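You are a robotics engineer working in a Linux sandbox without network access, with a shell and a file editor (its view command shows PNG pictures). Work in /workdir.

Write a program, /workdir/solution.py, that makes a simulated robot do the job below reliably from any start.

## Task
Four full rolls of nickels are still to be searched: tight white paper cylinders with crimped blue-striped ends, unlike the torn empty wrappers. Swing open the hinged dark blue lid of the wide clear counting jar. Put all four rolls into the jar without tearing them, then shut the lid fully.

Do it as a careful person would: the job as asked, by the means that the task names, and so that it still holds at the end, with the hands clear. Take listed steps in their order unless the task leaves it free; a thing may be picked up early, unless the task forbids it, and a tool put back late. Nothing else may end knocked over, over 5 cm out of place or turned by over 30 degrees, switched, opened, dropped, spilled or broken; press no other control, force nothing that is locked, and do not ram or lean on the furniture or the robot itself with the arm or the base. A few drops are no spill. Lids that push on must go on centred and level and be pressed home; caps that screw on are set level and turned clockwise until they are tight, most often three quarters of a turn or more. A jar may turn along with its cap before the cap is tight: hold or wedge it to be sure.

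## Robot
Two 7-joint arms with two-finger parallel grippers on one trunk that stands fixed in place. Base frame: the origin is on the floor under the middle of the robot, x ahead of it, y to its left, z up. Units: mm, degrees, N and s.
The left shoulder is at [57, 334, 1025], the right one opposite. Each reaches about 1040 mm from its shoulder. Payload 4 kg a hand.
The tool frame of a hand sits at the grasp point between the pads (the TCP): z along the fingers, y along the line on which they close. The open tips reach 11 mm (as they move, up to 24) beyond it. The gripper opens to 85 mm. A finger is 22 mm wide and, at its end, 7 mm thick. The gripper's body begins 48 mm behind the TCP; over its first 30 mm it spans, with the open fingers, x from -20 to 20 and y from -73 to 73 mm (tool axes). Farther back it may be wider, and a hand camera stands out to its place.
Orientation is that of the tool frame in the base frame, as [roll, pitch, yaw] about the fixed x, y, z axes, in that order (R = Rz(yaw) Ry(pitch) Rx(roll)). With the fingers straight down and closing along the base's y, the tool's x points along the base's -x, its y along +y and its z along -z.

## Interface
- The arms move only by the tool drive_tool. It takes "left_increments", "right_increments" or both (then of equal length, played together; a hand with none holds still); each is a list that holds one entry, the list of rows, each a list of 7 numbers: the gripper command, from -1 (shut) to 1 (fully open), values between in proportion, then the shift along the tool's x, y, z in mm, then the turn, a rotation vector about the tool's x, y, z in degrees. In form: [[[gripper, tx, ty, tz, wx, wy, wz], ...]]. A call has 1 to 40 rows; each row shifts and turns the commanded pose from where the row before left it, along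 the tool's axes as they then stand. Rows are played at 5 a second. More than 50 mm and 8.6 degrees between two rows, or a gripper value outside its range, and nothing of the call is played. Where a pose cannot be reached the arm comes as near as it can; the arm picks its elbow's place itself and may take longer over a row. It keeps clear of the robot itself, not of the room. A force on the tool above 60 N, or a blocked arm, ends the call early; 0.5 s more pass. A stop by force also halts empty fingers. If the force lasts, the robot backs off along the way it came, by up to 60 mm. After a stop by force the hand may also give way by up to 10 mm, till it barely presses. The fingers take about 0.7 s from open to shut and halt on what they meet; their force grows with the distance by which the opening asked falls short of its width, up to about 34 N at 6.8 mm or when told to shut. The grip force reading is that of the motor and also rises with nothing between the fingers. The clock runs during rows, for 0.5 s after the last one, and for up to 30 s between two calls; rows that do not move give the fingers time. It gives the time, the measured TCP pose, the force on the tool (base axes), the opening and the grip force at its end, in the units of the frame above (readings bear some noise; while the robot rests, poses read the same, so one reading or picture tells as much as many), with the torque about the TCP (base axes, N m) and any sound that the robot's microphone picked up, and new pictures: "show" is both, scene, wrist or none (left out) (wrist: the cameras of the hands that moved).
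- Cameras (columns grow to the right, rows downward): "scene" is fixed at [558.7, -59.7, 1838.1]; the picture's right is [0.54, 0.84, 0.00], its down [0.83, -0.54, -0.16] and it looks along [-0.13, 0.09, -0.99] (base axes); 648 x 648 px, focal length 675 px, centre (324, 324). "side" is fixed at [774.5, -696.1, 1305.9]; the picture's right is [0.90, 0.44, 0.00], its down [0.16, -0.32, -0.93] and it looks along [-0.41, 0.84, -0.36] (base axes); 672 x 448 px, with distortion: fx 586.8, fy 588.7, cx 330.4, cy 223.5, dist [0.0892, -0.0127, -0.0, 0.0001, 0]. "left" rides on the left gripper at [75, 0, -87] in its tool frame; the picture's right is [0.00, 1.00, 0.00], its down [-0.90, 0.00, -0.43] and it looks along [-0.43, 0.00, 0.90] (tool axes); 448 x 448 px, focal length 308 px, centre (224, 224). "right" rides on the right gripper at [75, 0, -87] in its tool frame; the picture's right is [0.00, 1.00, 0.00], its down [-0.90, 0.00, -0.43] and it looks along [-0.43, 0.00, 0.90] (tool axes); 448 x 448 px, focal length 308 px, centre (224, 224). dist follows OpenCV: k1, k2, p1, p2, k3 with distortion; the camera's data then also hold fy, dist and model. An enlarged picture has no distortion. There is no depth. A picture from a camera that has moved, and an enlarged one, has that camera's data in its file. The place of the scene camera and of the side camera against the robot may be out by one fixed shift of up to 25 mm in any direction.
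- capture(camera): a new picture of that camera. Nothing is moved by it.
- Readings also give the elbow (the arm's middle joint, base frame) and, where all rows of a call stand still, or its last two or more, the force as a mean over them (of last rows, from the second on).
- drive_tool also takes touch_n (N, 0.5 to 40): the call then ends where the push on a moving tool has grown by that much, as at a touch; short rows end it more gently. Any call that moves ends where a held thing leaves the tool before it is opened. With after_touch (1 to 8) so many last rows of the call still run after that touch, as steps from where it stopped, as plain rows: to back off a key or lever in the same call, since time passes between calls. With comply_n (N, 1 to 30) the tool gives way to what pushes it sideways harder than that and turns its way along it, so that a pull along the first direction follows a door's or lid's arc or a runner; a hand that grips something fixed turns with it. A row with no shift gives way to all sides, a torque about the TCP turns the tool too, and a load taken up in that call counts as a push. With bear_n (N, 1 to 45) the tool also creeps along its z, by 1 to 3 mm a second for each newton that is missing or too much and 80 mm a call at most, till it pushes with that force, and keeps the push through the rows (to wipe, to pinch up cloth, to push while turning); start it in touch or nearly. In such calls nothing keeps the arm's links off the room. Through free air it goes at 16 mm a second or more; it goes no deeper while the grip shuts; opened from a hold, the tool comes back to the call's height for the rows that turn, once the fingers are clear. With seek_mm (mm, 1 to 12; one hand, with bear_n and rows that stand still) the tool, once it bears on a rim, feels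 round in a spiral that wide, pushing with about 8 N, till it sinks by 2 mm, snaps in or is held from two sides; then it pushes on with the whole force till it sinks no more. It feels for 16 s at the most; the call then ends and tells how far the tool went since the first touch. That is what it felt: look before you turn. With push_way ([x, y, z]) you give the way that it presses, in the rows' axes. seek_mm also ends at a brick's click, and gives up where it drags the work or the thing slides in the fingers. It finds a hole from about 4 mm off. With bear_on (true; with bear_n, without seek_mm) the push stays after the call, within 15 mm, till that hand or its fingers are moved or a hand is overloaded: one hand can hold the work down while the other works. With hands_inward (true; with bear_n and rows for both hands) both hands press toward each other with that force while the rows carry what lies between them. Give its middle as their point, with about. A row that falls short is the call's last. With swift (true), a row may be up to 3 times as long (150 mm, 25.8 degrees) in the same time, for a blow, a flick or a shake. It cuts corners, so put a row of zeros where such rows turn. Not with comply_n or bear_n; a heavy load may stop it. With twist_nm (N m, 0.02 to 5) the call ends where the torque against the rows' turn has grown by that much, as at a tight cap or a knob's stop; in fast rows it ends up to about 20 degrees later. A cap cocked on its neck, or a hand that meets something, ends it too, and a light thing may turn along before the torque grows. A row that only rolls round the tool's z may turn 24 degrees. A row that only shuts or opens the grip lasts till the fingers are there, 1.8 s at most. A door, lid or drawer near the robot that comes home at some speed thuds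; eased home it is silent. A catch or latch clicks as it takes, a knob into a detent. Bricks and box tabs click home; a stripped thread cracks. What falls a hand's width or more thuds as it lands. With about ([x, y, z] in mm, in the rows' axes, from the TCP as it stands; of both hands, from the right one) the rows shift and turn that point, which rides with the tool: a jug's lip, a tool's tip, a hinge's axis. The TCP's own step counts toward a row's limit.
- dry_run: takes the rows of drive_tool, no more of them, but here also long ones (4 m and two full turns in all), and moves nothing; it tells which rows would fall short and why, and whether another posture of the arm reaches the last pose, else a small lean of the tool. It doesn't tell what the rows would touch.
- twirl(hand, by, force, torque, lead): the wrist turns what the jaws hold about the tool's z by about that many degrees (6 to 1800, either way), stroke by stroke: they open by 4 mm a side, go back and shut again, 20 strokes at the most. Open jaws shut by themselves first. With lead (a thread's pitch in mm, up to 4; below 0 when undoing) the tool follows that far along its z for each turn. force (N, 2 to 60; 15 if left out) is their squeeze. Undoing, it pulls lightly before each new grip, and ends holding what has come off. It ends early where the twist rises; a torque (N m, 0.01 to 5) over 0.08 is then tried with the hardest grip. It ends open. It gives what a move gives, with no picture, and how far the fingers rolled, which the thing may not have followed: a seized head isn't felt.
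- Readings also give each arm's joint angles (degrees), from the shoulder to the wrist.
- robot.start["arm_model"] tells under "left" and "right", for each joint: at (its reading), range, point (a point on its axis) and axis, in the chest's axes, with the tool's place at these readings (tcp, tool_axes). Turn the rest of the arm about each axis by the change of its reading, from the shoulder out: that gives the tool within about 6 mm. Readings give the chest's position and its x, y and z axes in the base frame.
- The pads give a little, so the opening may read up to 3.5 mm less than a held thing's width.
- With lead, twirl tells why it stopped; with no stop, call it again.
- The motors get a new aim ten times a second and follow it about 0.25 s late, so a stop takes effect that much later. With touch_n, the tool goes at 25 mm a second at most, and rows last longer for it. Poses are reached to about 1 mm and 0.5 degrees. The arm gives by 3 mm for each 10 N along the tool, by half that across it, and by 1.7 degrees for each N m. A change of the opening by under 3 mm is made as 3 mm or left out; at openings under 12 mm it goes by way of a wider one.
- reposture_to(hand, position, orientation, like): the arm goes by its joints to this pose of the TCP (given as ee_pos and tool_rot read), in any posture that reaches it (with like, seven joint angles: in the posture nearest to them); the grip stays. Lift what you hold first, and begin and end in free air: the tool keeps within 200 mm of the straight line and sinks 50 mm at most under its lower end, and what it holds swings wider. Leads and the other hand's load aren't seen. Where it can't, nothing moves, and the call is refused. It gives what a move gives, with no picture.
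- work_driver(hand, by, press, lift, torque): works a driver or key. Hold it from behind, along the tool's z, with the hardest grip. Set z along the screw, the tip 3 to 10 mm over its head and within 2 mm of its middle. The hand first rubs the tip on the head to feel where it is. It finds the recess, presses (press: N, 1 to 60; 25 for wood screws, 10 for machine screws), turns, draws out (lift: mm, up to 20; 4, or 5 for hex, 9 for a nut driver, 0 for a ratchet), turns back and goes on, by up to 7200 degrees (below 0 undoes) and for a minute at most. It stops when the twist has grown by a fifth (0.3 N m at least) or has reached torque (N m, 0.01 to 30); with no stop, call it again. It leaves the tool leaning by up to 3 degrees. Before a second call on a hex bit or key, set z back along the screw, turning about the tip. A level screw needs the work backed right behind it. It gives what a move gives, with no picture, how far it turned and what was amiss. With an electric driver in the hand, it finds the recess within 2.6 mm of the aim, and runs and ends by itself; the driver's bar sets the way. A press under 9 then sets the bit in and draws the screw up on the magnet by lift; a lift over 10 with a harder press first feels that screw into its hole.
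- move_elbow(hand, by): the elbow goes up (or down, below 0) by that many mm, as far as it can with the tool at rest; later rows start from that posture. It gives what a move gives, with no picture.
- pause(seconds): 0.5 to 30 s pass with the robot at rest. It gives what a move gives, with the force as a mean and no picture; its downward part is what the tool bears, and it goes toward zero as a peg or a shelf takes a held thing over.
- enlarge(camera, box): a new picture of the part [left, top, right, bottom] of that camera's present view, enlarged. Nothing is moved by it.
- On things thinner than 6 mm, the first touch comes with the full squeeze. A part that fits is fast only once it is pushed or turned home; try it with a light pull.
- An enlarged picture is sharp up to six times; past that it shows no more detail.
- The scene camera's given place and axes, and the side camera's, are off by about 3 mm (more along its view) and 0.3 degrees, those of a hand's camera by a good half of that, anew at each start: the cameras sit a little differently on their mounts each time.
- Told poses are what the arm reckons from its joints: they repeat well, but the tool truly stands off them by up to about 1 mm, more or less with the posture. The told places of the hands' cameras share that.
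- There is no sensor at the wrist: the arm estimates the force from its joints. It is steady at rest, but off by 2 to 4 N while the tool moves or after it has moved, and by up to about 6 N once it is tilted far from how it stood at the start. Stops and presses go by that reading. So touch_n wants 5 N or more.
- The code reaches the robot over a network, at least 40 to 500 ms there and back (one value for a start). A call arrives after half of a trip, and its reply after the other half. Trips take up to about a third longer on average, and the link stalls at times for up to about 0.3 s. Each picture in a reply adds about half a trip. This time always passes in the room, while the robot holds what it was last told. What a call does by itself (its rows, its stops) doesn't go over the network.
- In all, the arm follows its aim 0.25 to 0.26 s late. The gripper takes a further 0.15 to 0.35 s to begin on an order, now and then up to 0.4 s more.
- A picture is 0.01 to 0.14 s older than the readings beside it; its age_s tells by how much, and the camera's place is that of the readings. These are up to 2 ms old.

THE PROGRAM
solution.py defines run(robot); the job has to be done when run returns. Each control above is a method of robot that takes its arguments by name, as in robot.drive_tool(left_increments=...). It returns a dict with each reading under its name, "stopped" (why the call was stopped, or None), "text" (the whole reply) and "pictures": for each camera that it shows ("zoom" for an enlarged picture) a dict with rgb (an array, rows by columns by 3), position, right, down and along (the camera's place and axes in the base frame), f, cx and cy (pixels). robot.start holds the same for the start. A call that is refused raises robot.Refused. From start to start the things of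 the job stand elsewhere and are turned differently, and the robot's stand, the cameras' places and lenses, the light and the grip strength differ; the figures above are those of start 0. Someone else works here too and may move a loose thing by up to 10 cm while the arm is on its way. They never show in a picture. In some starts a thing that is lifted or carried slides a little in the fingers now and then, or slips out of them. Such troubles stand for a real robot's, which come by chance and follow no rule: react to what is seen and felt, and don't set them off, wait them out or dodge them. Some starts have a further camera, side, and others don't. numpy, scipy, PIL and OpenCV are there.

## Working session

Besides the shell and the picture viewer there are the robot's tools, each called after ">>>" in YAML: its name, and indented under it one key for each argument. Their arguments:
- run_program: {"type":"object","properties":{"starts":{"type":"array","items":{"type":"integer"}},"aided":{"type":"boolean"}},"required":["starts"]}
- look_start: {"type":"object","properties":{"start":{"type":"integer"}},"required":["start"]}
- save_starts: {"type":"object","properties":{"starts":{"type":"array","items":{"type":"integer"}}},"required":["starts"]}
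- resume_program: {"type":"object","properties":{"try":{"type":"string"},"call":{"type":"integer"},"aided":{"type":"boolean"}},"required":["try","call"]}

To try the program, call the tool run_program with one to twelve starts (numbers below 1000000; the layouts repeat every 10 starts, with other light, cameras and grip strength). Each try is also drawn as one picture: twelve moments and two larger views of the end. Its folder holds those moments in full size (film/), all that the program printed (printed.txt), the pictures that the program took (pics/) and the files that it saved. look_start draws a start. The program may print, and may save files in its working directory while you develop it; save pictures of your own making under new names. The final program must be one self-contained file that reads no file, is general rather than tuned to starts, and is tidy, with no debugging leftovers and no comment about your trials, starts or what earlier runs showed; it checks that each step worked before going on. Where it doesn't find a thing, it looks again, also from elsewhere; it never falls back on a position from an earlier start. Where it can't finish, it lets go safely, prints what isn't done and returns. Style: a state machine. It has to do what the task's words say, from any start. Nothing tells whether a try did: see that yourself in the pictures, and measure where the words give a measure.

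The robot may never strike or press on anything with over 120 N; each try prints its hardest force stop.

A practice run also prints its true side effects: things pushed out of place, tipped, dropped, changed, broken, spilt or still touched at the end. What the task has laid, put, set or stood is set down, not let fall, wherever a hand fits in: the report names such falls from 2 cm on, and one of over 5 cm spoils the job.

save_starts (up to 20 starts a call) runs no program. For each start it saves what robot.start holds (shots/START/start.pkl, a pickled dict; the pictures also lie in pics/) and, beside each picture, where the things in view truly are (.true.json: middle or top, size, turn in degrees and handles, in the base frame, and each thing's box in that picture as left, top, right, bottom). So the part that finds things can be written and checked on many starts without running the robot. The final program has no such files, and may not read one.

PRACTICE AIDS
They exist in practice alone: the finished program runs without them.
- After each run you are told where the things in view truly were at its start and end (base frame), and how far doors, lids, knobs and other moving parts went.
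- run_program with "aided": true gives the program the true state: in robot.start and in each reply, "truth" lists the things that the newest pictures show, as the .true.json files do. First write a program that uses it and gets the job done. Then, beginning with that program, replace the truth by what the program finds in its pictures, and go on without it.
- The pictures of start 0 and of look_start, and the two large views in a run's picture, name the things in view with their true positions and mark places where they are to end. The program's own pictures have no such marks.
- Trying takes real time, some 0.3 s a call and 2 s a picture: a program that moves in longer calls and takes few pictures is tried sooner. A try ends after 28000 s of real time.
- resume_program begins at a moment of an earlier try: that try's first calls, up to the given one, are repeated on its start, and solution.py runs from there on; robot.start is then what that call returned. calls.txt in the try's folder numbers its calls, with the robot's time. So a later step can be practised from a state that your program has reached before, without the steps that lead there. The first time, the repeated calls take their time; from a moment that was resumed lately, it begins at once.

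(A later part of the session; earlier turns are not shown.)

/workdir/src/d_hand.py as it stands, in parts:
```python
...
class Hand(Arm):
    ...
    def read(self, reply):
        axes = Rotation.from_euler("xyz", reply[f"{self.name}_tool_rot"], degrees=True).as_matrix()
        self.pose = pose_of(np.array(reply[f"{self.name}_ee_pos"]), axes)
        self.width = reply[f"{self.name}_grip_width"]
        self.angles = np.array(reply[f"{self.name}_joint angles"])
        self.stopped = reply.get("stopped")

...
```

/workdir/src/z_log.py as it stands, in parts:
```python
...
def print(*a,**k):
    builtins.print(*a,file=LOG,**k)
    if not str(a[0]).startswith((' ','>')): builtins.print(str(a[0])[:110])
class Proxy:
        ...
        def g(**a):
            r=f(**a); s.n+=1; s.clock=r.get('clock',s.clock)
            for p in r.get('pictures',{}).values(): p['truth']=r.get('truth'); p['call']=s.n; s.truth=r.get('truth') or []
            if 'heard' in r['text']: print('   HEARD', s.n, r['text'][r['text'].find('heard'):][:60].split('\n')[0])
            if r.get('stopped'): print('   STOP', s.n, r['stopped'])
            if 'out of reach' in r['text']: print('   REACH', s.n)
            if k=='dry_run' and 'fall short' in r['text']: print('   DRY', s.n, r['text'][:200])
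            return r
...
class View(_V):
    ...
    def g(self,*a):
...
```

>>> run_program:
  starts: [30,46,50,51,52,53,54,55,57,58,59,62]
  aided: true

```text
start 30: the program ran to its end; ended at 415 s after 203 calls; force stops 0; side effects: none; picture: runs/026_start30/film.png
truly, at the start (base frame, mm): counting jar lid middle [447.0, -128.0, 897.0], turned to -0.0 degrees (shut 0.0, open 110.0); nickel roll middle [710.0, 81.0, 774.0], turned -90.0 degrees; counting jar middle [448.0, -128.0, 825.0], turned -95.0 degrees; nickel roll middle [715.0, 191.0, 774.0], turned -90.0 degrees; nickel roll middle [580.0, 80.0, 800.0], turned -90.0 degrees; nickel roll middle [580.0, 200.0, 800.0], turned -90.0 degrees; jar reset button middle [478.0, -131.0, 904.0], slid to -0.0 (shut 0.0, open 2.0); crimped wrapper end middle [580.0, 200.0, 833.0], turned -90.0 degrees; crimped wrapper end middle [580.0, 80.0, 833.0], turned -90.0 degrees
truly, at the end (base frame, mm): counting jar lid middle [448.0, -128.0, 897.0], turned to -0.0 degrees (shut 0.0, open 110.0); nickel roll middle [468.0, -112.0, 804.0], turned -117.0 degrees; counting jar middle [449.0, -129.0, 825.0], turned -92.0 degrees; nickel roll middle [431.0, -143.0, 804.0], turned -45.0 degrees; nickel roll middle [433.0, -109.0, 804.0], turned -47.0 degrees; nickel roll middle [463.0, -144.0, 804.0], turned 150.0 degrees
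truly, parts that move: counting jar lid turns from 0 (shut) to 110 (open) degrees: -0 at the start, -0 to 110 on the way, -0 at the end; jar reset button slides from 0 (shut) to 2 (open) mm: -0 at the start, -0 to -0 on the way, -0 at the end; left coin feeler slides from 0 (shut) to 5 (open) mm: -0 at the start, -0 to -0 on the way, -0 at the end; right coin feeler slides from 0 (shut) to 5 (open) mm: -0 at the start, -0 to -0 on the way, -0 at the end
Done: all four rolls are in the jar and its lid is shut.

start 46: the program ran to its end; ended at 440 s after 223 calls; force stops 0; side effects: none; picture: runs/026_start46/film.png
truly, at the start (base frame, mm): counting jar lid middle [521.0, -186.0, 897.0], turned to -0.0 degrees (shut 0.0, open 110.0); nickel roll middle [660.0, -19.0, 774.0], turned -90.0 degrees; counting jar middle [520.0, -187.0, 825.0], turned 130.0 degrees; nickel roll middle [665.0, 91.0, 774.0], turned -90.0 degrees; nickel roll middle [530.0, -20.0, 800.0], turned -90.0 degrees; nickel roll middle [530.0, 100.0, 800.0], turned -90.0 degrees; jar reset button middle [497.0, -206.0, 904.0], slid to -0.0 (shut 0.0, open 2.0); right coin feeler middle [513.0, -178.0, 895.0], slid to -0.0 (shut 0.0, open 5.0); crimped wrapper end middle [530.0, 100.0, 833.0], turned -90.0 degrees; crimped wrapper end middle [530.0, -20.0, 833.0], turned -90.0 degrees
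truly, at the end (base frame, mm): counting jar lid middle [521.0, -186.0, 897.0], turned to -0.0 degrees (shut 0.0, open 110.0); nickel roll middle [497.0, -184.0, 804.0], turned -87.0 degrees; counting jar middle [520.0, -187.0, 825.0], turned 130.0 degrees; nickel roll middle [518.0, -212.0, 804.0], turned -15.0 degrees; nickel roll middle [544.0, -190.0, 804.0], turned -30.0 degrees; nickel roll middle [523.0, -164.0, 804.0], turned 0.0 degrees; jar reset button middle [497.0, -206.0, 904.0], slid to -0.0 (shut 0.0, open 2.0); left coin feeler middle [527.0, -196.0, 895.0], slid to -0.0 (shut 0.0, open 5.0); right coin feeler middle [513.0, -178.0, 895.0], slid to -0.0 (shut 0.0, open 5.0)
truly, parts that move: counting jar lid turns from 0 (shut) to 110 (open) degrees: -0 at the start, -0 to 110 on the way, -0 at the end; jar reset button slides from 0 (shut) to 2 (open) mm: -0 at the start, -0 to -0 on the way, -0 at the end; right coin feeler slides from 0 (shut) to 5 (open) mm: -0 at the start, -0 to -0 on the way, -0 at the end; left coin feeler slides from 0 (shut) to 5 (open) mm: -0 at the start, -0 to -0 on the way, -0 at the end
take_roll: the roll slipped out of the right hand
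Done: all four rolls are in the jar and its lid is shut.

start 50: the program ran to its end; ended at 409 s after 200 calls; force stops 0; side effects: none; picture: runs/026_start50/film.png
truly, at the start (base frame, mm): counting jar lid middle [447.0, -128.0, 897.0], turned to -0.0 degrees (shut 0.0, open 110.0); nickel roll middle [710.0, 81.0, 774.0], turned -90.0 degrees; counting jar middle [448.0, -128.0, 825.0], turned -95.0 degrees; nickel roll middle [715.0, 191.0, 774.0], turned -90.0 degrees; nickel roll middle [580.0, 80.0, 800.0], turned -90.0 degrees; nickel roll middle [580.0, 200.0, 800.0], turned -90.0 degrees; jar reset button middle [478.0, -130.0, 904.0], slid to -0.0 (shut 0.0, open 2.0); crimped wrapper end middle [580.0, 80.0, 833.0], turned -90.0 degrees; crimped wrapper end middle [580.0, 200.0, 833.0], turned -90.0 degrees
truly, at the end (base frame, mm): counting jar lid middle [447.0, -128.0, 897.0], turned to -0.0 degrees (shut 0.0, open 110.0); nickel roll middle [430.0, -145.0, 804.0], turned 41.0 degrees; counting jar middle [448.0, -128.0, 825.0], turned -94.0 degrees; nickel roll middle [467.0, -112.0, 804.0], turned -164.0 degrees; nickel roll middle [435.0, -111.0, 804.0], turned -45.0 degrees; nickel roll middle [463.0, -144.0, 804.0], turned 150.0 degrees
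truly, parts that move: counting jar lid turns from 0 (shut) to 110 (open) degrees: -0 at the start, -0 to 110 on the way, -0 at the end; jar reset button slides from 0 (shut) to 2 (open) mm: -0 at the start, -0 to -0 on the way, -0 at the end; left coin feeler slides from 0 (shut) to 5 (open) mm: -0 at the start, -0 to -0 on the way, -0 at the end; right coin feeler slides from 0 (shut) to 5 (open) mm: -0 at the start, -0 to -0 on the way, -0 at the end; small loupe lens turns from 0 (shut) to -170 (open) degrees: -0 at the start, -0 to -0 on the way, -0 at the end
Done: all four rolls are in the jar and its lid is shut.

start 51: the program ran to its end; ended at 415 s after 194 calls; force stops 0; side effects: none; picture: runs/026_start51/film.png
truly, at the start (base frame, mm): counting jar lid middle [444.0, -137.0, 897.0], turned to -0.0 degrees (shut 0.0, open 110.0); nickel roll middle [660.0, -19.0, 774.0], turned -90.0 degrees; counting jar middle [444.0, -138.0, 825.0], turned -162.0 degrees; nickel roll middle [665.0, 91.0, 774.0], turned -90.0 degrees; nickel roll middle [530.0, -20.0, 800.0], turned -90.0 degrees; nickel roll middle [530.0, 100.0, 800.0], turned -90.0 degrees; jar reset button middle [453.0, -167.0, 904.0], slid to -0.0 (shut 0.0, open 2.0); crimped wrapper end middle [530.0, 100.0, 833.0], turned -90.0 degrees; crimped wrapper end middle [530.0, -20.0, 833.0], turned -90.0 degrees; crimped wrapper end middle [632.0, 91.0, 774.0], turned -90.0 degrees; crimped wrapper end middle [627.0, -19.0, 774.0], turned -90.0 degrees
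truly, at the end (base frame, mm): counting jar lid middle [444.0, -137.0, 897.0], turned to -0.0 degrees (shut 0.0, open 110.0); nickel roll middle [457.0, -117.0, 804.0], turned -40.0 degrees; counting jar middle [444.0, -138.0, 825.0], turned -162.0 degrees; nickel roll middle [432.0, -160.0, 804.0], turned -44.0 degrees; nickel roll middle [462.0, -149.0, 804.0], turned -119.0 degrees; nickel roll middle [423.0, -127.0, 804.0], turned 90.0 degrees; jar reset button middle [454.0, -167.0, 904.0], slid to -0.0 (shut 0.0, open 2.0)
truly, parts that move: counting jar lid turns from 0 (shut) to 110 (open) degrees: -0 at the start, -0 to 110 on the way, -0 at the end; jar reset button slides from 0 (shut) to 2 (open) mm: -0 at the start, -0 to -0 on the way, -0 at the end; right coin feeler slides from 0 (shut) to 5 (open) mm: -0 at the start, -0 to -0 on the way, -0 at the end; left coin feeler slides from 0 (shut) to 5 (open) mm: -0 at the start, -0 to -0 on the way, -0 at the end
Done: all four rolls are in the jar and its lid is shut.

start 52: the program ran to its end; ended at 473 s after 233 calls; force stops 0; side effects: none; picture: runs/026_start52/film.png
truly, at the start (base frame, mm): counting jar lid middle [457.0, -255.0, 897.0], turned to -0.0 degrees (shut 0.0, open 110.0); nickel roll middle [660.0, 31.0, 774.0], turned -90.0 degrees; counting jar middle [456.0, -255.0, 825.0], turned 79.0 degrees; nickel roll middle [665.0, 141.0, 774.0], turned -90.0 degrees; nickel roll middle [530.0, 30.0, 800.0], turned -90.0 degrees; nickel roll middle [530.0, 150.0, 800.0], turned -90.0 degrees; jar reset button middle [426.0, -250.0, 904.0], slid to -0.0 (shut 0.0, open 2.0); crimped wrapper end middle [530.0, 150.0, 833.0], turned -90.0 degrees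; crimped wrapper end middle [530.0, 30.0, 833.0], turned -90.0 degrees
truly, at the end (base frame, mm): counting jar lid middle [456.0, -255.0, 897.0], turned to -0.0 degrees (shut 0.0, open 110.0); nickel roll middle [443.0, -234.0, 804.0], turned -30.0 degrees; counting jar middle [455.0, -255.0, 825.0], turned 78.0 degrees; nickel roll middle [473.0, -244.0, 804.0], turned -149.0 degrees; nickel roll middle [466.0, -273.0, 804.0], turned -150.0 degrees; nickel roll middle [439.0, -266.0, 804.0], turned 0.0 degrees; left coin feeler middle [452.0, -266.0, 895.0], slid to -0.0 (shut 0.0, open 5.0); jar reset button middle [425.0, -249.0, 904.0], slid to -0.0 (shut 0.0, open 2.0); right coin feeler middle [457.0, -244.0, 895.0], slid to -0.0 (shut 0.0, open 5.0); crimped wrapper end middle [466.0, -273.0, 837.0], turned -150.0 degrees; crimped wrapper end middle [439.0, -266.0, 837.0], turned 0.0 degrees; crimped wrapper end middle [473.0, -244.0, 837.0], turned -148.0 degrees; crimped wrapper end middle [443.0, -234.0, 837.0], turned -30.0 degrees
truly, parts that move: counting jar lid turns from 0 (shut) to 110 (open) degrees: -0 at the start, -0 to 110 on the way, -0 at the end; jar reset button slides from 0 (shut) to 2 (open) mm: -0 at the start, -0 to -0 on the way, -0 at the end; left coin feeler slides from 0 (shut) to 5 (open) mm: -0 at the start, -0 to -0 on the way, -0 at the end; right coin feeler slides from 0 (shut) to 5 (open) mm: -0 at the start, -0 to -0 on the way, -0 at the end
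take_roll: the roll slipped out of the right hand
Done: all four rolls are in the jar and its lid is shut.

start 53: the program ran to its end; ended at 447 s after 206 calls; force stops 0; side effects: none; picture: runs/026_start53/film.png
truly, at the start (base frame, mm): counting jar lid middle [408.0, -88.0, 897.0], turned to -0.0 degrees (shut 0.0, open 110.0); nickel roll middle [610.0, 31.0, 774.0], turned -90.0 degrees; counting jar middle [408.0, -87.0, 825.0], turned 6.0 degrees; nickel roll middle [615.0, 141.0, 774.0], turned -90.0 degrees; nickel roll middle [480.0, 30.0, 800.0], turned -90.0 degrees; nickel roll middle [480.0, 150.0, 800.0], turned -90.0 degrees; jar reset button middle [405.0, -57.0, 904.0], slid to -0.0 (shut 0.0, open 2.0); crimped wrapper end middle [480.0, 150.0, 833.0], turned -90.0 degrees; crimped wrapper end middle [480.0, 30.0, 833.0], turned -90.0 degrees; crimped wrapper end middle [582.0, 141.0, 774.0], turned -90.0 degrees; crimped wrapper end middle [577.0, 31.0, 774.0], turned -90.0 degrees; nickel middle [630.0, -240.0, 765.0], turned -90.0 degrees; nickel middle [630.0, -267.0, 765.0], turned -40.0 degrees; nickel middle [630.0, -294.0, 765.0], turned 10.0 degrees; coin tray middle [645.0, -270.0, 773.0], turned -90.0 degrees; nickel middle [658.0, -240.0, 765.0], turned 60.0 degrees
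truly, at the end (base frame, mm): counting jar lid middle [408.0, -89.0, 897.0], turned to -0.0 degrees (shut 0.0, open 110.0); nickel roll middle [422.0, -70.0, 804.0], turned -41.0 degrees; counting jar middle [408.0, -87.0, 825.0], turned 6.0 degrees; nickel roll middle [394.0, -105.0, 804.0], turned 29.0 degrees; nickel roll middle [389.0, -74.0, 804.0], turned 120.0 degrees; nickel roll middle [426.0, -101.0, 804.0], turned -104.0 degrees; index card middle [625.0, -440.0, 760.0], turned -90.0 degrees
truly, parts that move: counting jar lid turns from 0 (shut) to 110 (open) degrees: -0 at the start, -0 to 110 on the way, -0 at the end; jar reset button slides from 0 (shut) to 2 (open) mm: -0 at the start, -0 to -0 on the way, -0 at the end; left coin feeler slides from 0 (shut) to 5 (open) mm: -0 at the start, -0 to -0 on the way, -0 at the end; right coin feeler slides from 0 (shut) to 5 (open) mm: -0 at the start, -0 to -0 on the way, -0 at the end
Done: all four rolls are in the jar and its lid is shut.

start 54: the program ran to its end; ended at 480 s after 238 calls; force stops 0; side effects: none; picture: runs/026_start54/film.png
truly, at the start (base frame, mm): counting jar lid middle [454.0, -236.0, 897.0], turned to -0.0 degrees (shut 0.0, open 110.0); nickel roll middle [660.0, -19.0, 774.0], turned -90.0 degrees; counting jar middle [455.0, -235.0, 825.0], turned -33.0 degrees; nickel roll middle [665.0, 91.0, 774.0], turned -90.0 degrees; nickel roll middle [530.0, -20.0, 800.0], turned -90.0 degrees; nickel roll middle [530.0, 100.0, 800.0], turned -90.0 degrees; jar reset button middle [471.0, -210.0, 904.0], slid to -0.0 (shut 0.0, open 2.0); crimped wrapper end middle [530.0, 100.0, 833.0], turned -90.0 degrees; crimped wrapper end middle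 [530.0, -20.0, 833.0], turned -90.0 degrees
truly, at the end (base frame, mm): counting jar lid middle [454.0, -235.0, 897.0], turned to -0.0 degrees (shut 0.0, open 110.0); nickel roll middle [479.0, -229.0, 804.0], turned -79.0 degrees; counting jar middle [455.0, -234.0, 825.0], turned -35.0 degrees; nickel roll middle [432.0, -236.0, 804.0], turned -95.0 degrees; nickel roll middle [459.0, -257.0, 804.0], turned -135.0 degrees; nickel roll middle [450.0, -211.0, 804.0], turned -141.0 degrees; right coin feeler middle [464.0, -241.0, 895.0], slid to -0.0 (shut 0.0, open 5.0); left coin feeler middle [446.0, -228.0, 895.0], slid to -0.0 (shut 0.0, open 5.0); jar reset button middle [472.0, -210.0, 904.0], slid to -0.0 (shut 0.0, open 2.0); crimped wrapper end middle [459.0, -257.0, 837.0], turned -135.0 degrees; crimped wrapper end middle [432.0, -236.0, 837.0], turned -95.0 degrees; crimped wrapper end middle [479.0, -229.0, 837.0], turned -79.0 degrees; crimped wrapper end middle [450.0, -211.0, 837.0], turned -141.0 degrees
truly, parts that move: counting jar lid turns from 0 (shut) to 110 (open) degrees: -0 at the start, -0 to 110 on the way, -0 at the end; jar reset button slides from 0 (shut) to 2 (open) mm: -0 at the start, -0 to -0 on the way, -0 at the end; left coin feeler slides from 0 (shut) to 5 (open) mm: -0 at the start, -0 to -0 on the way, -0 at the end; right coin feeler slides from 0 (shut) to 5 (open) mm: -0 at the start, -0 to -0 on the way, -0 at the end
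take_roll: the roll slipped out of the right hand
take_roll: the roll slipped out of the right hand
Done: all four rolls are in the jar and its lid is shut.

start 55: the program ran to its end; ended at 436 s after 200 calls; force stops 0; side effects: none; picture: runs/026_start55/film.png
truly, at the start (base frame, mm): counting jar lid middle [487.0, -31.0, 897.0], turned to -0.0 degrees (shut 0.0, open 110.0); nickel roll middle [710.0, 31.0, 774.0], turned -90.0 degrees; counting jar middle [487.0, -32.0, 825.0], turned 165.0 degrees; nickel roll middle [715.0, 141.0, 774.0], turned -90.0 degrees; nickel roll middle [580.0, 30.0, 800.0], turned -90.0 degrees; nickel roll middle [580.0, 150.0, 800.0], turned -90.0 degrees; jar reset button middle [479.0, -61.0, 904.0], slid to -0.0 (shut 0.0, open 2.0); crimped wrapper end middle [580.0, 150.0, 833.0], turned -90.0 degrees; crimped wrapper end middle [580.0, 30.0, 833.0], turned -90.0 degrees
truly, at the end (base frame, mm): counting jar lid middle [487.0, -32.0, 897.0], turned to -0.0 degrees (shut 0.0, open 110.0); nickel roll middle [498.0, -54.0, 804.0], turned 19.0 degrees; counting jar middle [487.0, -34.0, 825.0], turned 164.0 degrees; nickel roll middle [476.0, -13.0, 804.0], turned -57.0 degrees; nickel roll middle [504.0, -23.0, 804.0], turned -90.0 degrees; nickel roll middle [468.0, -43.0, 804.0], turned 92.0 degrees
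truly, parts that move: counting jar lid turns from 0 (shut) to 110 (open) degrees: -0 at the start, -0 to 110 on the way, -0 at the end; jar reset button slides from 0 (shut) to 2 (open) mm: -0 at the start, -0 to -0 on the way, -0 at the end; right coin feeler slides from 0 (shut) to 5 (open) mm: -0 at the start, -0 to -0 on the way, -0 at the end; left coin feeler slides from 0 (shut) to 5 (open) mm: -0 at the start, -0 to -0 on the way, -0 at the end; small loupe lens turns from 0 (shut) to -170 (open) degrees: -0 at the start, -0 to -0 on the way, -0 at the end
Done: all four rolls are in the jar and its lid is shut.

start 57: the program ran to its end; ended at 397 s after 208 calls; force stops 0; side effects: none; picture: runs/026_start57/film.png
truly, at the start (base frame, mm): counting jar lid middle [508.0, -67.0, 897.0], turned to -0.0 degrees (shut 0.0, open 110.0); nickel roll middle [710.0, 31.0, 774.0], turned -90.0 degrees; counting jar middle [507.0, -67.0, 825.0], turned 118.0 degrees; nickel roll middle [715.0, 141.0, 774.0], turned -90.0 degrees; nickel roll middle [580.0, 30.0, 800.0], turned -90.0 degrees; nickel roll middle [580.0, 150.0, 800.0], turned -90.0 degrees; jar reset button middle [480.0, -81.0, 904.0], slid to -0.0 (shut 0.0, open 2.0); crimped wrapper end middle [580.0, 150.0, 833.0], turned -90.0 degrees; crimped wrapper end middle [580.0, 30.0, 833.0], turned -90.0 degrees
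truly, at the end (base frame, mm): counting jar lid middle [508.0, -67.0, 897.0], turned to -0.0 degrees (shut 0.0, open 110.0); nickel roll middle [500.0, -90.0, 804.0], turned -144.0 degrees; counting jar middle [507.0, -67.0, 825.0], turned 118.0 degrees; nickel roll middle [483.0, -58.0, 804.0], turned -15.0 degrees; nickel roll middle [530.0, -75.0, 804.0], turned -45.0 degrees; nickel roll middle [513.0, -46.0, 804.0], turned -31.0 degrees
truly, parts that move: counting jar lid turns from 0 (shut) to 110 (open) degrees: -0 at the start, -0 to 110 on the way, -0 at the end; jar reset button slides from 0 (shut) to 2 (open) mm: -0 at the start, -0 to -0 on the way, -0 at the end; right coin feeler slides from 0 (shut) to 5 (open) mm: -0 at the start, -0 to -0 on the way, -0 at the end; left coin feeler slides from 0 (shut) to 5 (open) mm: -0 at the start, -0 to -0 on the way, -0 at the end; small loupe lens turns from 0 (shut) to -170 (open) degrees: -0 at the start, -0 to -0 on the way, -0 at the end
Done: all four rolls are in the jar and its lid is shut.

start 58: the program ran to its end; ended at 448 s after 199 calls; force stops 0; side effects: none; picture: runs/026_start58/film.png
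truly, at the start (base frame, mm): counting jar lid middle [536.0, -217.0, 897.0], turned to -0.0 degrees (shut 0.0, open 110.0); nickel roll middle [660.0, 31.0, 774.0], turned -90.0 degrees; counting jar middle [536.0, -218.0, 825.0], turned 173.0 degrees; nickel roll middle [665.0, 141.0, 774.0], turned -90.0 degrees; nickel roll middle [530.0, 30.0, 800.0], turned -90.0 degrees; nickel roll middle [530.0, 150.0, 800.0], turned -90.0 degrees; jar reset button middle [533.0, -248.0, 904.0], slid to -0.0 (shut 0.0, open 2.0); crimped wrapper end middle [530.0, 30.0, 833.0], turned -90.0 degrees; crimped wrapper end middle [530.0, 150.0, 833.0], turned -90.0 degrees
truly, at the end (base frame, mm): counting jar lid middle [536.0, -217.0, 897.0], turned to -0.0 degrees (shut 0.0, open 110.0); nickel roll middle [518.0, -233.0, 804.0], turned -31.0 degrees; counting jar middle [536.0, -218.0, 825.0], turned 173.0 degrees; nickel roll middle [551.0, -236.0, 804.0], turned 30.0 degrees; nickel roll middle [555.0, -204.0, 804.0], turned -45.0 degrees; nickel roll middle [521.0, -200.0, 804.0], turned -15.0 degrees; jar reset button middle [533.0, -248.0, 904.0], slid to -0.0 (shut 0.0, open 2.0); right coin feeler middle [525.0, -217.0, 895.0], slid to -0.0 (shut 0.0, open 5.0); left coin feeler middle [547.0, -219.0, 895.0], slid to -0.0 (shut 0.0, open 5.0); crimped wrapper end middle [518.0, -233.0, 837.0], turned -31.0 degrees; crimped wrapper end middle [551.0, -236.0, 837.0], turned 30.0 degrees
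truly, parts that move: counting jar lid turns from 0 (shut) to 110 (open) degrees: -0 at the start, -0 to 110 on the way, -0 at the end; jar reset button slides from 0 (shut) to 2 (open) mm: -0 at the start, -0 to -0 on the way, -0 at the end; right coin feeler slides from 0 (shut) to 5 (open) mm: -0 at the start, -0 to -0 on the way, -0 at the end; left coin feeler slides from 0 (shut) to 5 (open) mm: -0 at the start, -0 to -0 on the way, -0 at the end
Done: all four rolls are in the jar and its lid is shut.

start 59: the program ran to its end; ended at 372 s after 199 calls; force stops 0; side effects: none; picture: runs/026_start59/film.png
truly, at the start (base frame, mm): counting jar lid middle [487.0, -18.0, 897.0], turned to -0.0 degrees (shut 0.0, open 110.0); nickel roll middle [660.0, 81.0, 774.0], turned -90.0 degrees; counting jar middle [488.0, -19.0, 825.0], turned -146.0 degrees; nickel roll middle [665.0, 191.0, 774.0], turned -90.0 degrees; nickel roll middle [530.0, 80.0, 800.0], turned -90.0 degrees; nickel roll middle [530.0, 200.0, 800.0], turned -90.0 degrees; jar reset button middle [505.0, -44.0, 904.0], slid to -0.0 (shut 0.0, open 2.0); crimped wrapper end middle [530.0, 200.0, 833.0], turned -90.0 degrees; crimped wrapper end middle [530.0, 80.0, 833.0], turned -90.0 degrees; crimped wrapper end middle [632.0, 191.0, 774.0], turned -90.0 degrees; crimped wrapper end middle [627.0, 81.0, 774.0], turned -90.0 degrees; nickel middle [680.0, -190.0, 765.0], turned -90.0 degrees; nickel middle [680.0, -217.0, 765.0], turned -40.0 degrees; nickel middle [680.0, -244.0, 765.0], turned 10.0 degrees
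truly, at the end (base frame, mm): counting jar lid middle [487.0, -18.0, 897.0], turned to -0.0 degrees (shut 0.0, open 110.0); nickel roll middle [466.0, -14.0, 804.0], turned 136.0 degrees; counting jar middle [488.0, -19.0, 825.0], turned -147.0 degrees; nickel roll middle [485.0, -39.0, 804.0], turned -15.0 degrees; nickel roll middle [493.0, 5.0, 804.0], turned -75.0 degrees; nickel roll middle [510.0, -24.0, 804.0], turned -165.0 degrees
truly, parts that move: counting jar lid turns from 0 (shut) to 110 (open) degrees: -0 at the start, -0 to 110 on the way, -0 at the end; jar reset button slides from 0 (shut) to 2 (open) mm: -0 at the start, -0 to -0 on the way, -0 at the end; right coin feeler slides from 0 (shut) to 5 (open) mm: -0 at the start, -0 to -0 on the way, -0 at the end; left coin feeler slides from 0 (shut) to 5 (open) mm: -0 at the start, -0 to -0 on the way, -0 at the end
Done: all four rolls are in the jar and its lid is shut.

start 62: the program ran to its end; ended at 403 s after 201 calls; force stops 0; side effects: none; picture: runs/026_start62/film.png
truly, at the start (base frame, mm): counting jar lid middle [457.0, -255.0, 897.0], turned to -0.0 degrees (shut 0.0, open 110.0); nickel roll middle [660.0, 31.0, 774.0], turned -90.0 degrees; counting jar middle [456.0, -255.0, 825.0], turned 79.0 degrees; nickel roll middle [665.0, 141.0, 774.0], turned -90.0 degrees; nickel roll middle [530.0, 30.0, 800.0], turned -90.0 degrees; nickel roll middle [530.0, 150.0, 800.0], turned -90.0 degrees; jar reset button middle [426.0, -250.0, 904.0], slid to -0.0 (shut 0.0, open 2.0); crimped wrapper end middle [530.0, 150.0, 833.0], turned -90.0 degrees; crimped wrapper end middle [530.0, 30.0, 833.0], turned -90.0 degrees
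truly, at the end (base frame, mm): counting jar lid middle [457.0, -255.0, 897.0], turned to -0.0 degrees (shut 0.0, open 110.0); nickel roll middle [473.0, -241.0, 804.0], turned -119.0 degrees; counting jar middle [456.0, -255.0, 825.0], turned 79.0 degrees; nickel roll middle [439.0, -235.0, 804.0], turned -60.0 degrees; nickel roll middle [468.0, -274.0, 804.0], turned -150.0 degrees; nickel roll middle [441.0, -266.0, 804.0], turned -3.0 degrees; left coin feeler middle [454.0, -266.0, 895.0], slid to -0.0 (shut 0.0, open 5.0); jar reset button middle [426.0, -249.0, 904.0], slid to -0.0 (shut 0.0, open 2.0); right coin feeler middle [458.0, -244.0, 895.0], slid to -0.0 (shut 0.0, open 5.0); crimped wrapper end middle [468.0, -274.0, 837.0], turned -150.0 degrees; crimped wrapper end middle [441.0, -266.0, 837.0], turned -3.0 degrees; crimped wrapper end middle [473.0, -241.0, 837.0], turned -119.0 degrees; crimped wrapper end middle [439.0, -235.0, 837.0], turned -60.0 degrees
truly, parts that move: counting jar lid turns from 0 (shut) to 110 (open) degrees: -0 at the start, -0 to 110 on the way, -0 at the end; jar reset button slides from 0 (shut) to 2 (open) mm: -0 at the start, -0 to -0 on the way, -0 at the end; left coin feeler slides from 0 (shut) to 5 (open) mm: -0 at the start, -0 to -0 on the way, -0 at the end; right coin feeler slides from 0 (shut) to 5 (open) mm: -0 at the start, -0 to -0 on the way, -0 at the end
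Done: all four rolls are in the jar and its lid is shut.
```

```bash
cd /workdir; for d in runs/026*; do echo $d maxdev $(grep -o 'dev [0-9]*' $d/log.txt | tail -n +2 | awk '{print $2}' | sort -n | tail -3 | xargs) reposture $(grep -c reposture $d/calls.txt); grep -E 'HEARD|CHECK|REACH|DRY|cpu|slipped|fell' $d/log.txt; grep -E 'dev [0-9]+ \[' $d/log.txt | tail -n +2; done; df -h /workdir | tail -1
```

```text
runs/026_start30 maxdev 62 62 84 reposture 2
runs/026_start46 maxdev 60 68 87 reposture 2
take_roll: the roll slipped out of the right hand
> shut_lid 204 391 r dev 87 [-48, 32, -87, 83, 27, 83, 24]
runs/026_start50 maxdev 69 79 107 reposture 2
runs/026_start51 maxdev 75 80 106 reposture 2
runs/026_start52 maxdev 54 62 65 reposture 2
take_roll: the roll slipped out of the right hand
   CHECK failed [ 455.2 -256.3  760.1] 
   CHECK failed [ 455.2 -256.3  760.1] goes on
runs/026_start53 maxdev 76 83 88 reposture 2
> inspect_jar 200 436 r dev 88 [-64, 67, -88, 108, 16, 56, -15]
runs/026_start54 maxdev 53 54 100 reposture 3
take_roll: the roll slipped out of the right hand
take_roll: the roll slipped out of the right hand
runs/026_start55 maxdev 69 72 80 reposture 2
runs/026_start57 maxdev 71 89 89 reposture 2
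> stand_up 110 192 l dev 89 [56, 56, 36, 93, 6, 1, -50]
runs/026_start58 maxdev 58 70 71 reposture 2
runs/026_start59 maxdev 56 56 57 reposture 2
runs/026_start62 maxdev 61 72 74 reposture 2
   CHECK failed [ 454.4 -256.9  759.4] 
   CHECK failed [ 455.6 -255.5  759.4] goes on
   HEARD 190 heard: thud
/dev/vda        252G  4.7G   77G   6% /
```

```bash
cd /workdir; cat runs/026_start54/log.txt | cut -c1-170; cat runs/026_start54/printed.txt
```

```text
> get_ready 0 0 r dev 48 
> find_jar 6 16 r dev 3 
> inspect_jar 7 16 r dev 3 
   jar [ 452.2 -233.6  759.5] 236.9 0.0 in 0 0 err [-2.8  1.4 -0.5] tilt 0 []
> find_rolls 11 23 r dev 25 
   rolls [([527.0, -19.0], 'S'), ([527.0, 101.0], 'S'), ([663.0, 93.0], 'L'), ([658.0, -18.0], 'L')]
> open_lid 15 29 r dev 1 
> inspect_jar 25 60 r dev 0 
   jar [ 452.8 -232.6  759.5] 235.6 110.0 in 0 0 err [-2.2  1.4 -0.5] tilt 0 []
> inspect_roll 30 64 r dev 0 
   rolls [([528.0, -19.0], 'S'), ([528.0, 102.0], 'S'), ([663.0, 93.0], 'L'), ([658.0, -18.0], 'L')]
> take_roll 33 68 r dev 4 
   grasp right 0 [522.6 -15.5 847.5 -13.    7.5 330. ] 50.0 0.0
> put_in_jar 42 86 r dev 1 
> inspect_jar 50 106 r dev 15 
   jar [ 453.4 -232.7  759.5] 234.8 110.0 in 1 1 err [-1.6  1.3 -0.5] tilt 0 [0]
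> inspect_roll 55 110 r dev 8 
   rolls [([528.0, 101.0], 'S'), ([663.0, 93.0], 'L'), ([658.0, -18.0], 'L')]
> take_roll 59 116 r dev 1 
   grasp right 1 [532.4  96.9 847.5  10.6 -10.6 315. ] 50.0 0.1
> put_in_jar 69 134 r dev 6 
> inspect_jar 78 156 r dev 4 
   jar [ 454.1 -233.   759.5] 234.9 110.0 in 2 2 err [-0.9  1.  -0.5] tilt 0 [0, 0]
> inspect_roll 83 161 r dev 1 
   rolls [([664.0, 93.0], 'L'), ([659.0, -18.0], 'L')]
> take_roll 87 168 r dev 14 
   grasp right 2 [646.9 -17.7 790.7 -45.    0.2  -0.3] 50.0 0.7
> put_in_jar 97 187 r dev 53 
> stand_up 97 187 r dev 53 
   STOP 100 stopped in row 23 (right hand): the force on the tool changed by as much as was asked; the commanded pose now lies on the row's line, as far along as the tool
> inspect_roll 103 208 r dev 34 
   rolls [([590.0, -32.0], 'S'), ([664.0, 93.0], 'L')]
> take_roll 107 214 r dev 11 
   grasp right 0 [587.  -26.7 847.5  -7.5  13.  300. ] 50.0 0.0
> put_in_jar 118 233 r dev 9 
> inspect_jar 127 257 r dev 17 
   jar [ 452.8 -232.4  759.5] 234.7 110.0 in 3 3 err [-2.2  1.6 -0.5] tilt 0 [0, 0, 0]
> inspect_roll 132 260 r dev 20 
   rolls [([663.0, 92.0], 'L')]
> take_roll 136 268 r dev 21 
   grasp right 2 [651.4  92.1 790.7 -45.   -0.5   0.6] 50.0 0.3
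   STOP 144 stopped in row 8 (right hand): the held thing left the tool; the commanded pose is now the measured one
take_roll: the roll slipped out of the right hand
> recover 144 283 r dev 19 
> inspect_jar 148 295 r dev 20 
   jar [ 452.4 -232.2  759.5] 234.6 110.0 in 3 3 err [-2.6  1.8 -0.5] tilt 0 [0, 0, 0]
> inspect_roll 153 300 r dev 9 
   rolls [([664.0, 94.0], 'L')]
> take_roll 157 306 r dev 11 
   grasp right 2 [652.1  93.7 790.7 -45.   -0.1   0.1] 50.0 0.3
   STOP 165 stopped in row 8 (right hand): the held thing left the tool; the commanded pose is now the measured one
take_roll: the roll slipped out of the right hand
> recover 165 321 r dev 26 
> inspect_jar 169 333 r dev 26 
   jar [ 452.3 -232.1  759.5] 234.4 110.0 in 3 3 err [-2.7  1.9 -0.5] tilt 0 [0, 0, 0]
> inspect_roll 174 337 r dev 4 
   rolls [([660.0, 93.0], 'L')]
> take_roll 178 344 r dev 6 
   grasp right 2 [648.3  93.1 790.7 -45.   -0.2   0.3] 50.0 0.3
> put_in_jar 187 360 r dev 30 
> stand_up 187 360 r dev 30 
   STOP 189 stopped in row 23 (right hand): the force on the tool changed by as much as was asked; the commanded pose now lies on the row's line, as far along as the tool
> inspect_roll 192 379 r dev 35 
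   rolls [([590.0, 89.0], 'S')]
> take_roll 196 385 r dev 20 
   grasp right 1 [591.7  82.7 847.5   3.9 -14.5 285. ] 50.0 0.2
> put_in_jar 206 404 r dev 19 
> inspect_jar 215 426 r dev 36 
   jar [ 452.9 -232.1  759.5] 234.6 110.0 in 4 4 err [-2.1  1.9 -0.5] tilt 0 [0, 0, 0, 0]
> shut_lid 220 430 r dev 43 
> inspect_jar 231 462 r dev 54 
   jar [ 452.8 -232.3  759.5] 235.2 0.0 in 4 4 err [-2.2  1.7 -0.5] tilt 0 [0, 0, 0, 0]
> withdraw 235 466 r dev 100 [-79, -28, -60, 101, -29, 82, 20]
Done: all four rolls are in the jar and its lid is shut.
take_roll: the roll slipped out of the right hand
take_roll: the roll slipped out of the right hand
Done: all four rolls are in the jar and its lid is shut.
```

```bash
cd /workdir; python - <<'EOF'
import glob,re
for f in sorted(glob.glob('runs/0[12]*/log.txt')):
    L=open(f).read().split('\n'); g=None; n=0; st=''
    out=[]
    for i,l in enumerate(L):
        if l.startswith('   grasp'): g=l.strip(); n+=1
        if 'left the tool' in l: out.append((n,g[:70],l[3:35],L[i+1][:14]))
    for o in out: print(f[5:-8],*o)
EOF
```

```text
015_start22 4 grasp right 0 [590.3   8.5 848.3 -13.    7.5 330. ] 50.0 0.0 STOP 118 stopped in row 8 (right take_roll: the
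015_start23 3 grasp right 8 [590.9  30.1 797.3 -12.    0.  179.9] 50.0 1.8 STOP 92 stopped in row 7 (right  take_roll: the
015_start25 4 grasp left 0 [647.3  56.8 847.2   0.   15.  270. ] 50.0 0.0 STOP 113 stopped in row 8 (left  put_in_jar: th
015_start26 3 grasp right 2 [654.5  89.8 790.8 -45.   -0.2   0.3] 50.0 1.0 STOP 190 stopped in row 27 (righ stand_up: the 
015_start29 2 grasp right 0 [526.1 196.  847.8  -7.5 -13.  420. ] 50.0 0.0 STOP 74 stopped in row 8 (right  take_roll: the
015_start31 5 grasp right 2 [654.6  91.1 790.3 -45.    0.1  -0.2] 50.0 0.4 STOP 127 stopped in row 11 (righ stand_up: the 
018_start26 2 grasp right 0 [523.7  98.5 847.5 -15.    0.  360. ] 50.0 0.7 STOP 73 stopped in row 9 (right  put_in_jar: th
018_start26 3 grasp left 2 [ 493.8  -59.7  790.8   33.9   29.6 -138.9] 50.0 1.2 STOP 99 stopped in row 5 (left h > inspect_jar 
018_start34 2 grasp right 1 [532.7  96.3 847.2  10.6 -10.6 315. ] 50.0 0.1 STOP 71 stopped in row 7 (right  take_roll: the
018_start35 2 grasp left 0 [574.3 148.8 847.8 -13.   -7.5 390. ] 50.0 0.0 STOP 69 stopped in row 8 (left h take_roll: the
018_start35 3 grasp left 0 [573.1 149.7 847.8 -13.   -7.5 390. ] 50.0 0.0 STOP 91 stopped in row 4 (left h put_in_jar: th
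018_start35 7 grasp right 2 [705.  141.7 791.1 -45.   -0.1   0.1] 50.0 0.9 STOP 183 stopped in row 8 (right > inspect_jar 
021_start43 5 grasp right 8 [590.7  30.1 797.3 -12.    0.  179.9] 50.0 1.9 STOP 142 stopped in row 19 (righ stand_up: the 
021_start43 6 grasp right 8 [ 583.9   -2.2  797.3  -11.6   -2.9 -166. ] 50.0 2.5 STOP 164 stopped in row 7 (right take_roll: the
021_start44 6 grasp right 0 [524.5  94.4 848.4 -13.   -7.5 390. ] 50.0 0.0 STOP 190 stopped in row 7 (right take_roll: the
021_start47 3 grasp left 0 [504.1  13.5 847.8  -7.5  13.  300. ] 50.0 0.1 STOP 97 stopped in row 19 (left  stand_up: the 
021_start47 3 grasp left 0 [504.1  13.5 847.8  -7.5  13.  300. ] 50.0 0.1 nd_up: the left hand fell short: > recover 97 1
021_start47 5 grasp left 0 [574.5 145.  847.8 -13.   -7.5 390. ] 50.0 0.0 STOP 135 stopped in row 7 (left  take_roll: the
022_start47 5 grasp right 2 [697.8  31.4 791.  -45.    0.1  -0.1] 50.0 0.5 STOP 137 stopped in row 8 (right take_roll: the
026_start46 4 grasp right 1 [603.7   8.1 848.4   7.5 -13.  300. ] 50.0 0.1 STOP 124 stopped in row 8 (right take_roll: the
026_start52 5 grasp right 2 [655.5 140.3 791.3 -45.   -0.    0. ] 50.0 0.3 STOP 150 stopped in row 6 (right take_roll: the
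026_start54 5 grasp right 2 [651.4  92.1 790.7 -45.   -0.5   0.6] 50.0 0.3 STOP 144 stopped in row 8 (right take_roll: the
026_start54 6 grasp right 2 [652.1  93.7 790.7 -45.   -0.1   0.1] 50.0 0.3 STOP 165 stopped in row 8 (right take_roll: the
```

```bash
cd /workdir; ls runs/026_start54 runs/026_start54/pics | head -60; sed -n 136,146p runs/026_start54/calls.txt
```

```text
runs/026_start54:
calls.txt
film
film.png
log.txt
pics
printed.txt
solution.py
view_001_get_ready.pkl
view_002_get_ready.pkl
view_007_find_jar.pkl
view_009_inspect_jar.pkl
view_010_inspect_jar.pkl
view_011_inspect_jar.pkl
view_013_find_rolls.pkl
view_014_find_rolls.pkl
view_015_find_rolls.pkl
view_017_open_lid.pkl
view_028_inspect_jar.pkl
view_029_inspect_jar.pkl
view_030_inspect_jar.pkl
view_032_inspect_roll.pkl
view_033_inspect_roll.pkl
view_035_take_roll.pkl
view_036_take_roll.pkl
view_045_put_in_jar.pkl
view_053_inspect_jar.pkl
view_054_inspect_jar.pkl
view_055_inspect_jar.pkl
view_058_inspect_roll.pkl
view_059_inspect_roll.pkl
view_062_take_roll.pkl
view_063_take_roll.pkl
view_072_put_in_jar.pkl
view_081_inspect_jar.pkl
view_082_inspect_jar.pkl
view_083_inspect_jar.pkl
view_086_inspect_roll.pkl
view_087_inspect_roll.pkl
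view_090_take_roll.pkl
view_091_take_roll.pkl
view_106_inspect_roll.pkl
view_107_inspect_roll.pkl
view_110_take_roll.pkl
view_111_take_roll.pkl
view_121_put_in_jar.pkl
view_130_inspect_jar.pkl
view_131_inspect_jar.pkl
view_132_inspect_jar.pkl
view_135_inspect_roll.pkl
view_136_inspect_roll.pkl
view_138_take_roll.pkl
view_139_take_roll.pkl
view_151_inspect_jar.pkl
view_152_inspect_jar.pkl
view_153_inspect_jar.pkl
view_156_inspect_roll.pkl
view_157_inspect_roll.pkl
view_159_take_roll.pkl
view_160_take_roll.pkl
136 268.1 s enlarge
137 272.0 s drive_tool
138 272.2 s capture
139 272.5 s enlarge
140 273.1 s dry_run
141 275.4 s drive_tool
142 278.3 s drive_tool
143 280.5 s drive_tool
144 282.6 s drive_tool
145 284.1 s drive_tool
146 287.4 s drive_tool
```

```bash
cd /workdir; tail -22 runs/026_start62/log.txt | cut -c1-170; sed -n 184,196p runs/026_start62/calls.txt; tail -14 runs/026_start52/log.txt | cut -c1-170; cat src/z_thud.py
```

```text
   grasp right 2 [652.  141.1 790.6 -45.    0.2  -0.2] 50.0 0.3
> put_in_jar 144 269 r dev 24 
> stand_up 144 269 r dev 24 
   STOP 146 stopped in row 25 (right hand): the force on the tool changed by as much as was asked; the commanded pose now lies on the row's line, as far along as the tool
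> inspect_roll 148 286 r dev 37 
   rolls [([593.0, 145.0], 'S')]
> take_roll 151 291 r dev 22 
   grasp right 0 [586.4 144.8 847.4 -15.    0.  360. ] 50.0 0.0
> put_in_jar 161 307 r dev 20 
> inspect_jar 169 326 r dev 72 
   jar [ 454.4 -256.9  759.4] -11.3 110.0 in 4 4 err [-1.6 -1.9 -0.6] tilt 0 [0, 0, 0, 0]
> shut_lid 174 330 r dev 74 
   CHECK failed [ 454.4 -256.9  759.4] 
> inspect_jar 178 345 l dev 17 
   jar [ 455.6 -255.5  759.4] -10.9 110.0 in 4 4 err [-0.4 -0.5 -0.6] tilt 0 [0, 0, 0, 0]
> shut_lid 182 352 l dev 0 
   CHECK failed [ 455.6 -255.5  759.4] goes on
   HEARD 190 heard: thud
> inspect_jar 193 383 l dev 10 
   jar [ 455.7 -255.5  759.4] 349.4 0.0 in 4 4 err [-0.3 -0.5 -0.6] tilt 0 [0, 0, 0, 0]
> withdraw 199 395 l dev 4 
Done: all four rolls are in the jar and its lid is shut.
184 361.0 s capture
185 361.1 s dry_run
186 363.9 s drive_tool
187 365.1 s drive_tool
188 366.6 s drive_tool
189 372.4 s drive_tool
190 378.1 s drive_tool
191 379.3 s drive_tool
192 380.4 s drive_tool
193 383.4 s drive_tool
194 388.6 s drive_tool
195 393.9 s drive_tool
196 395.1 s drive_tool
   grasp right 0 [589.7 142.9 848.1 -15.    0.  360. ] 50.0 0.0
> put_in_jar 194 378 r dev 20 
> inspect_jar 203 399 r dev 40 
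   jar [ 455.2 -256.3  760.1] 347.9 110.0 in 4 4 err [ 0.2 -1.3  0.1] tilt 0 [0, 0, 0, 0]
> shut_lid 207 401 r dev 49 
   CHECK failed [ 455.2 -256.3  760.1] 
> inspect_jar 211 414 l dev 18 
   jar [ 455.2 -256.3  760.1] 347.7 110.0 in 4 4 err [ 0.2 -1.3  0.1] tilt 0 [0, 0, 0, 0]
> shut_lid 216 422 l dev 0 
   CHECK failed [ 455.2 -256.3  760.1] goes on
> inspect_jar 226 454 l dev 10 
   jar [ 455.3 -256.4  760.1] 348.1 0.0 in 4 4 err [ 0.3 -1.4  0.1] tilt 0 [0, 0, 0, 0]
> withdraw 231 465 l dev 5 
Done: all four rolls are in the jar and its lid is shut.

import builtins
np.set_printoptions(suppress=True,precision=1,linewidth=200)
def run(robot):
    job=Job(robot)
    for h in job.hands: job.offsets[h.name]=np.zeros(3)
    job.jar=Jar(np.array([408.,-88.,759.4]),275.3,110.); job.table=759.4; job.hand=job.hands[1]
    job.jar_in_place=lambda: True
    def swing_lid(poses,openings):
        s=job.hand; n=len(poses)
        cuts=[0,30,34,37,40,42,44,46,48,50,n]
        angles = np.r_[108:22.0:-3.5, 22.0:6.0:-2.0, 6.0:3.0:-1.0, 3.0:-1.6:-0.3]
        for a,b in zip(cuts[:-1],cuts[1:]):
            d=robot.drive_tool; txt=[]
            class R:
                def drive_tool(_,**k):
                    r=robot.drive_tool(**k); txt.append('heard' in r['text']); return r
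            s.robot=R(); s.follow(poses[a:b],openings[a:b]); s.robot=robot
            T=robot.capture(camera='scene')['truth']
            if not any(t['name']=='counting jar lid' for t in T): T=T+robot.capture(camera=s.name)['truth']
            print(angles[b-1].round(1),txt,(s.pose-poses[b-1]).round(1),[(t['centre'][:2],t['yaw'],t['tilt']) for t in T if t['name']=='counting jar'][:1],[t['now'] for t in T if t['name']=='counting jar lid'][:1],s.width)
    job.swing_lid=swing_lid
    job.confirm_swing=lambda w:None
    s=job.choose_swing(); print(s.arm.name,s.ramp,s.last,s.skew,s.last_skew,s.side)
    job.shut_lid()
```

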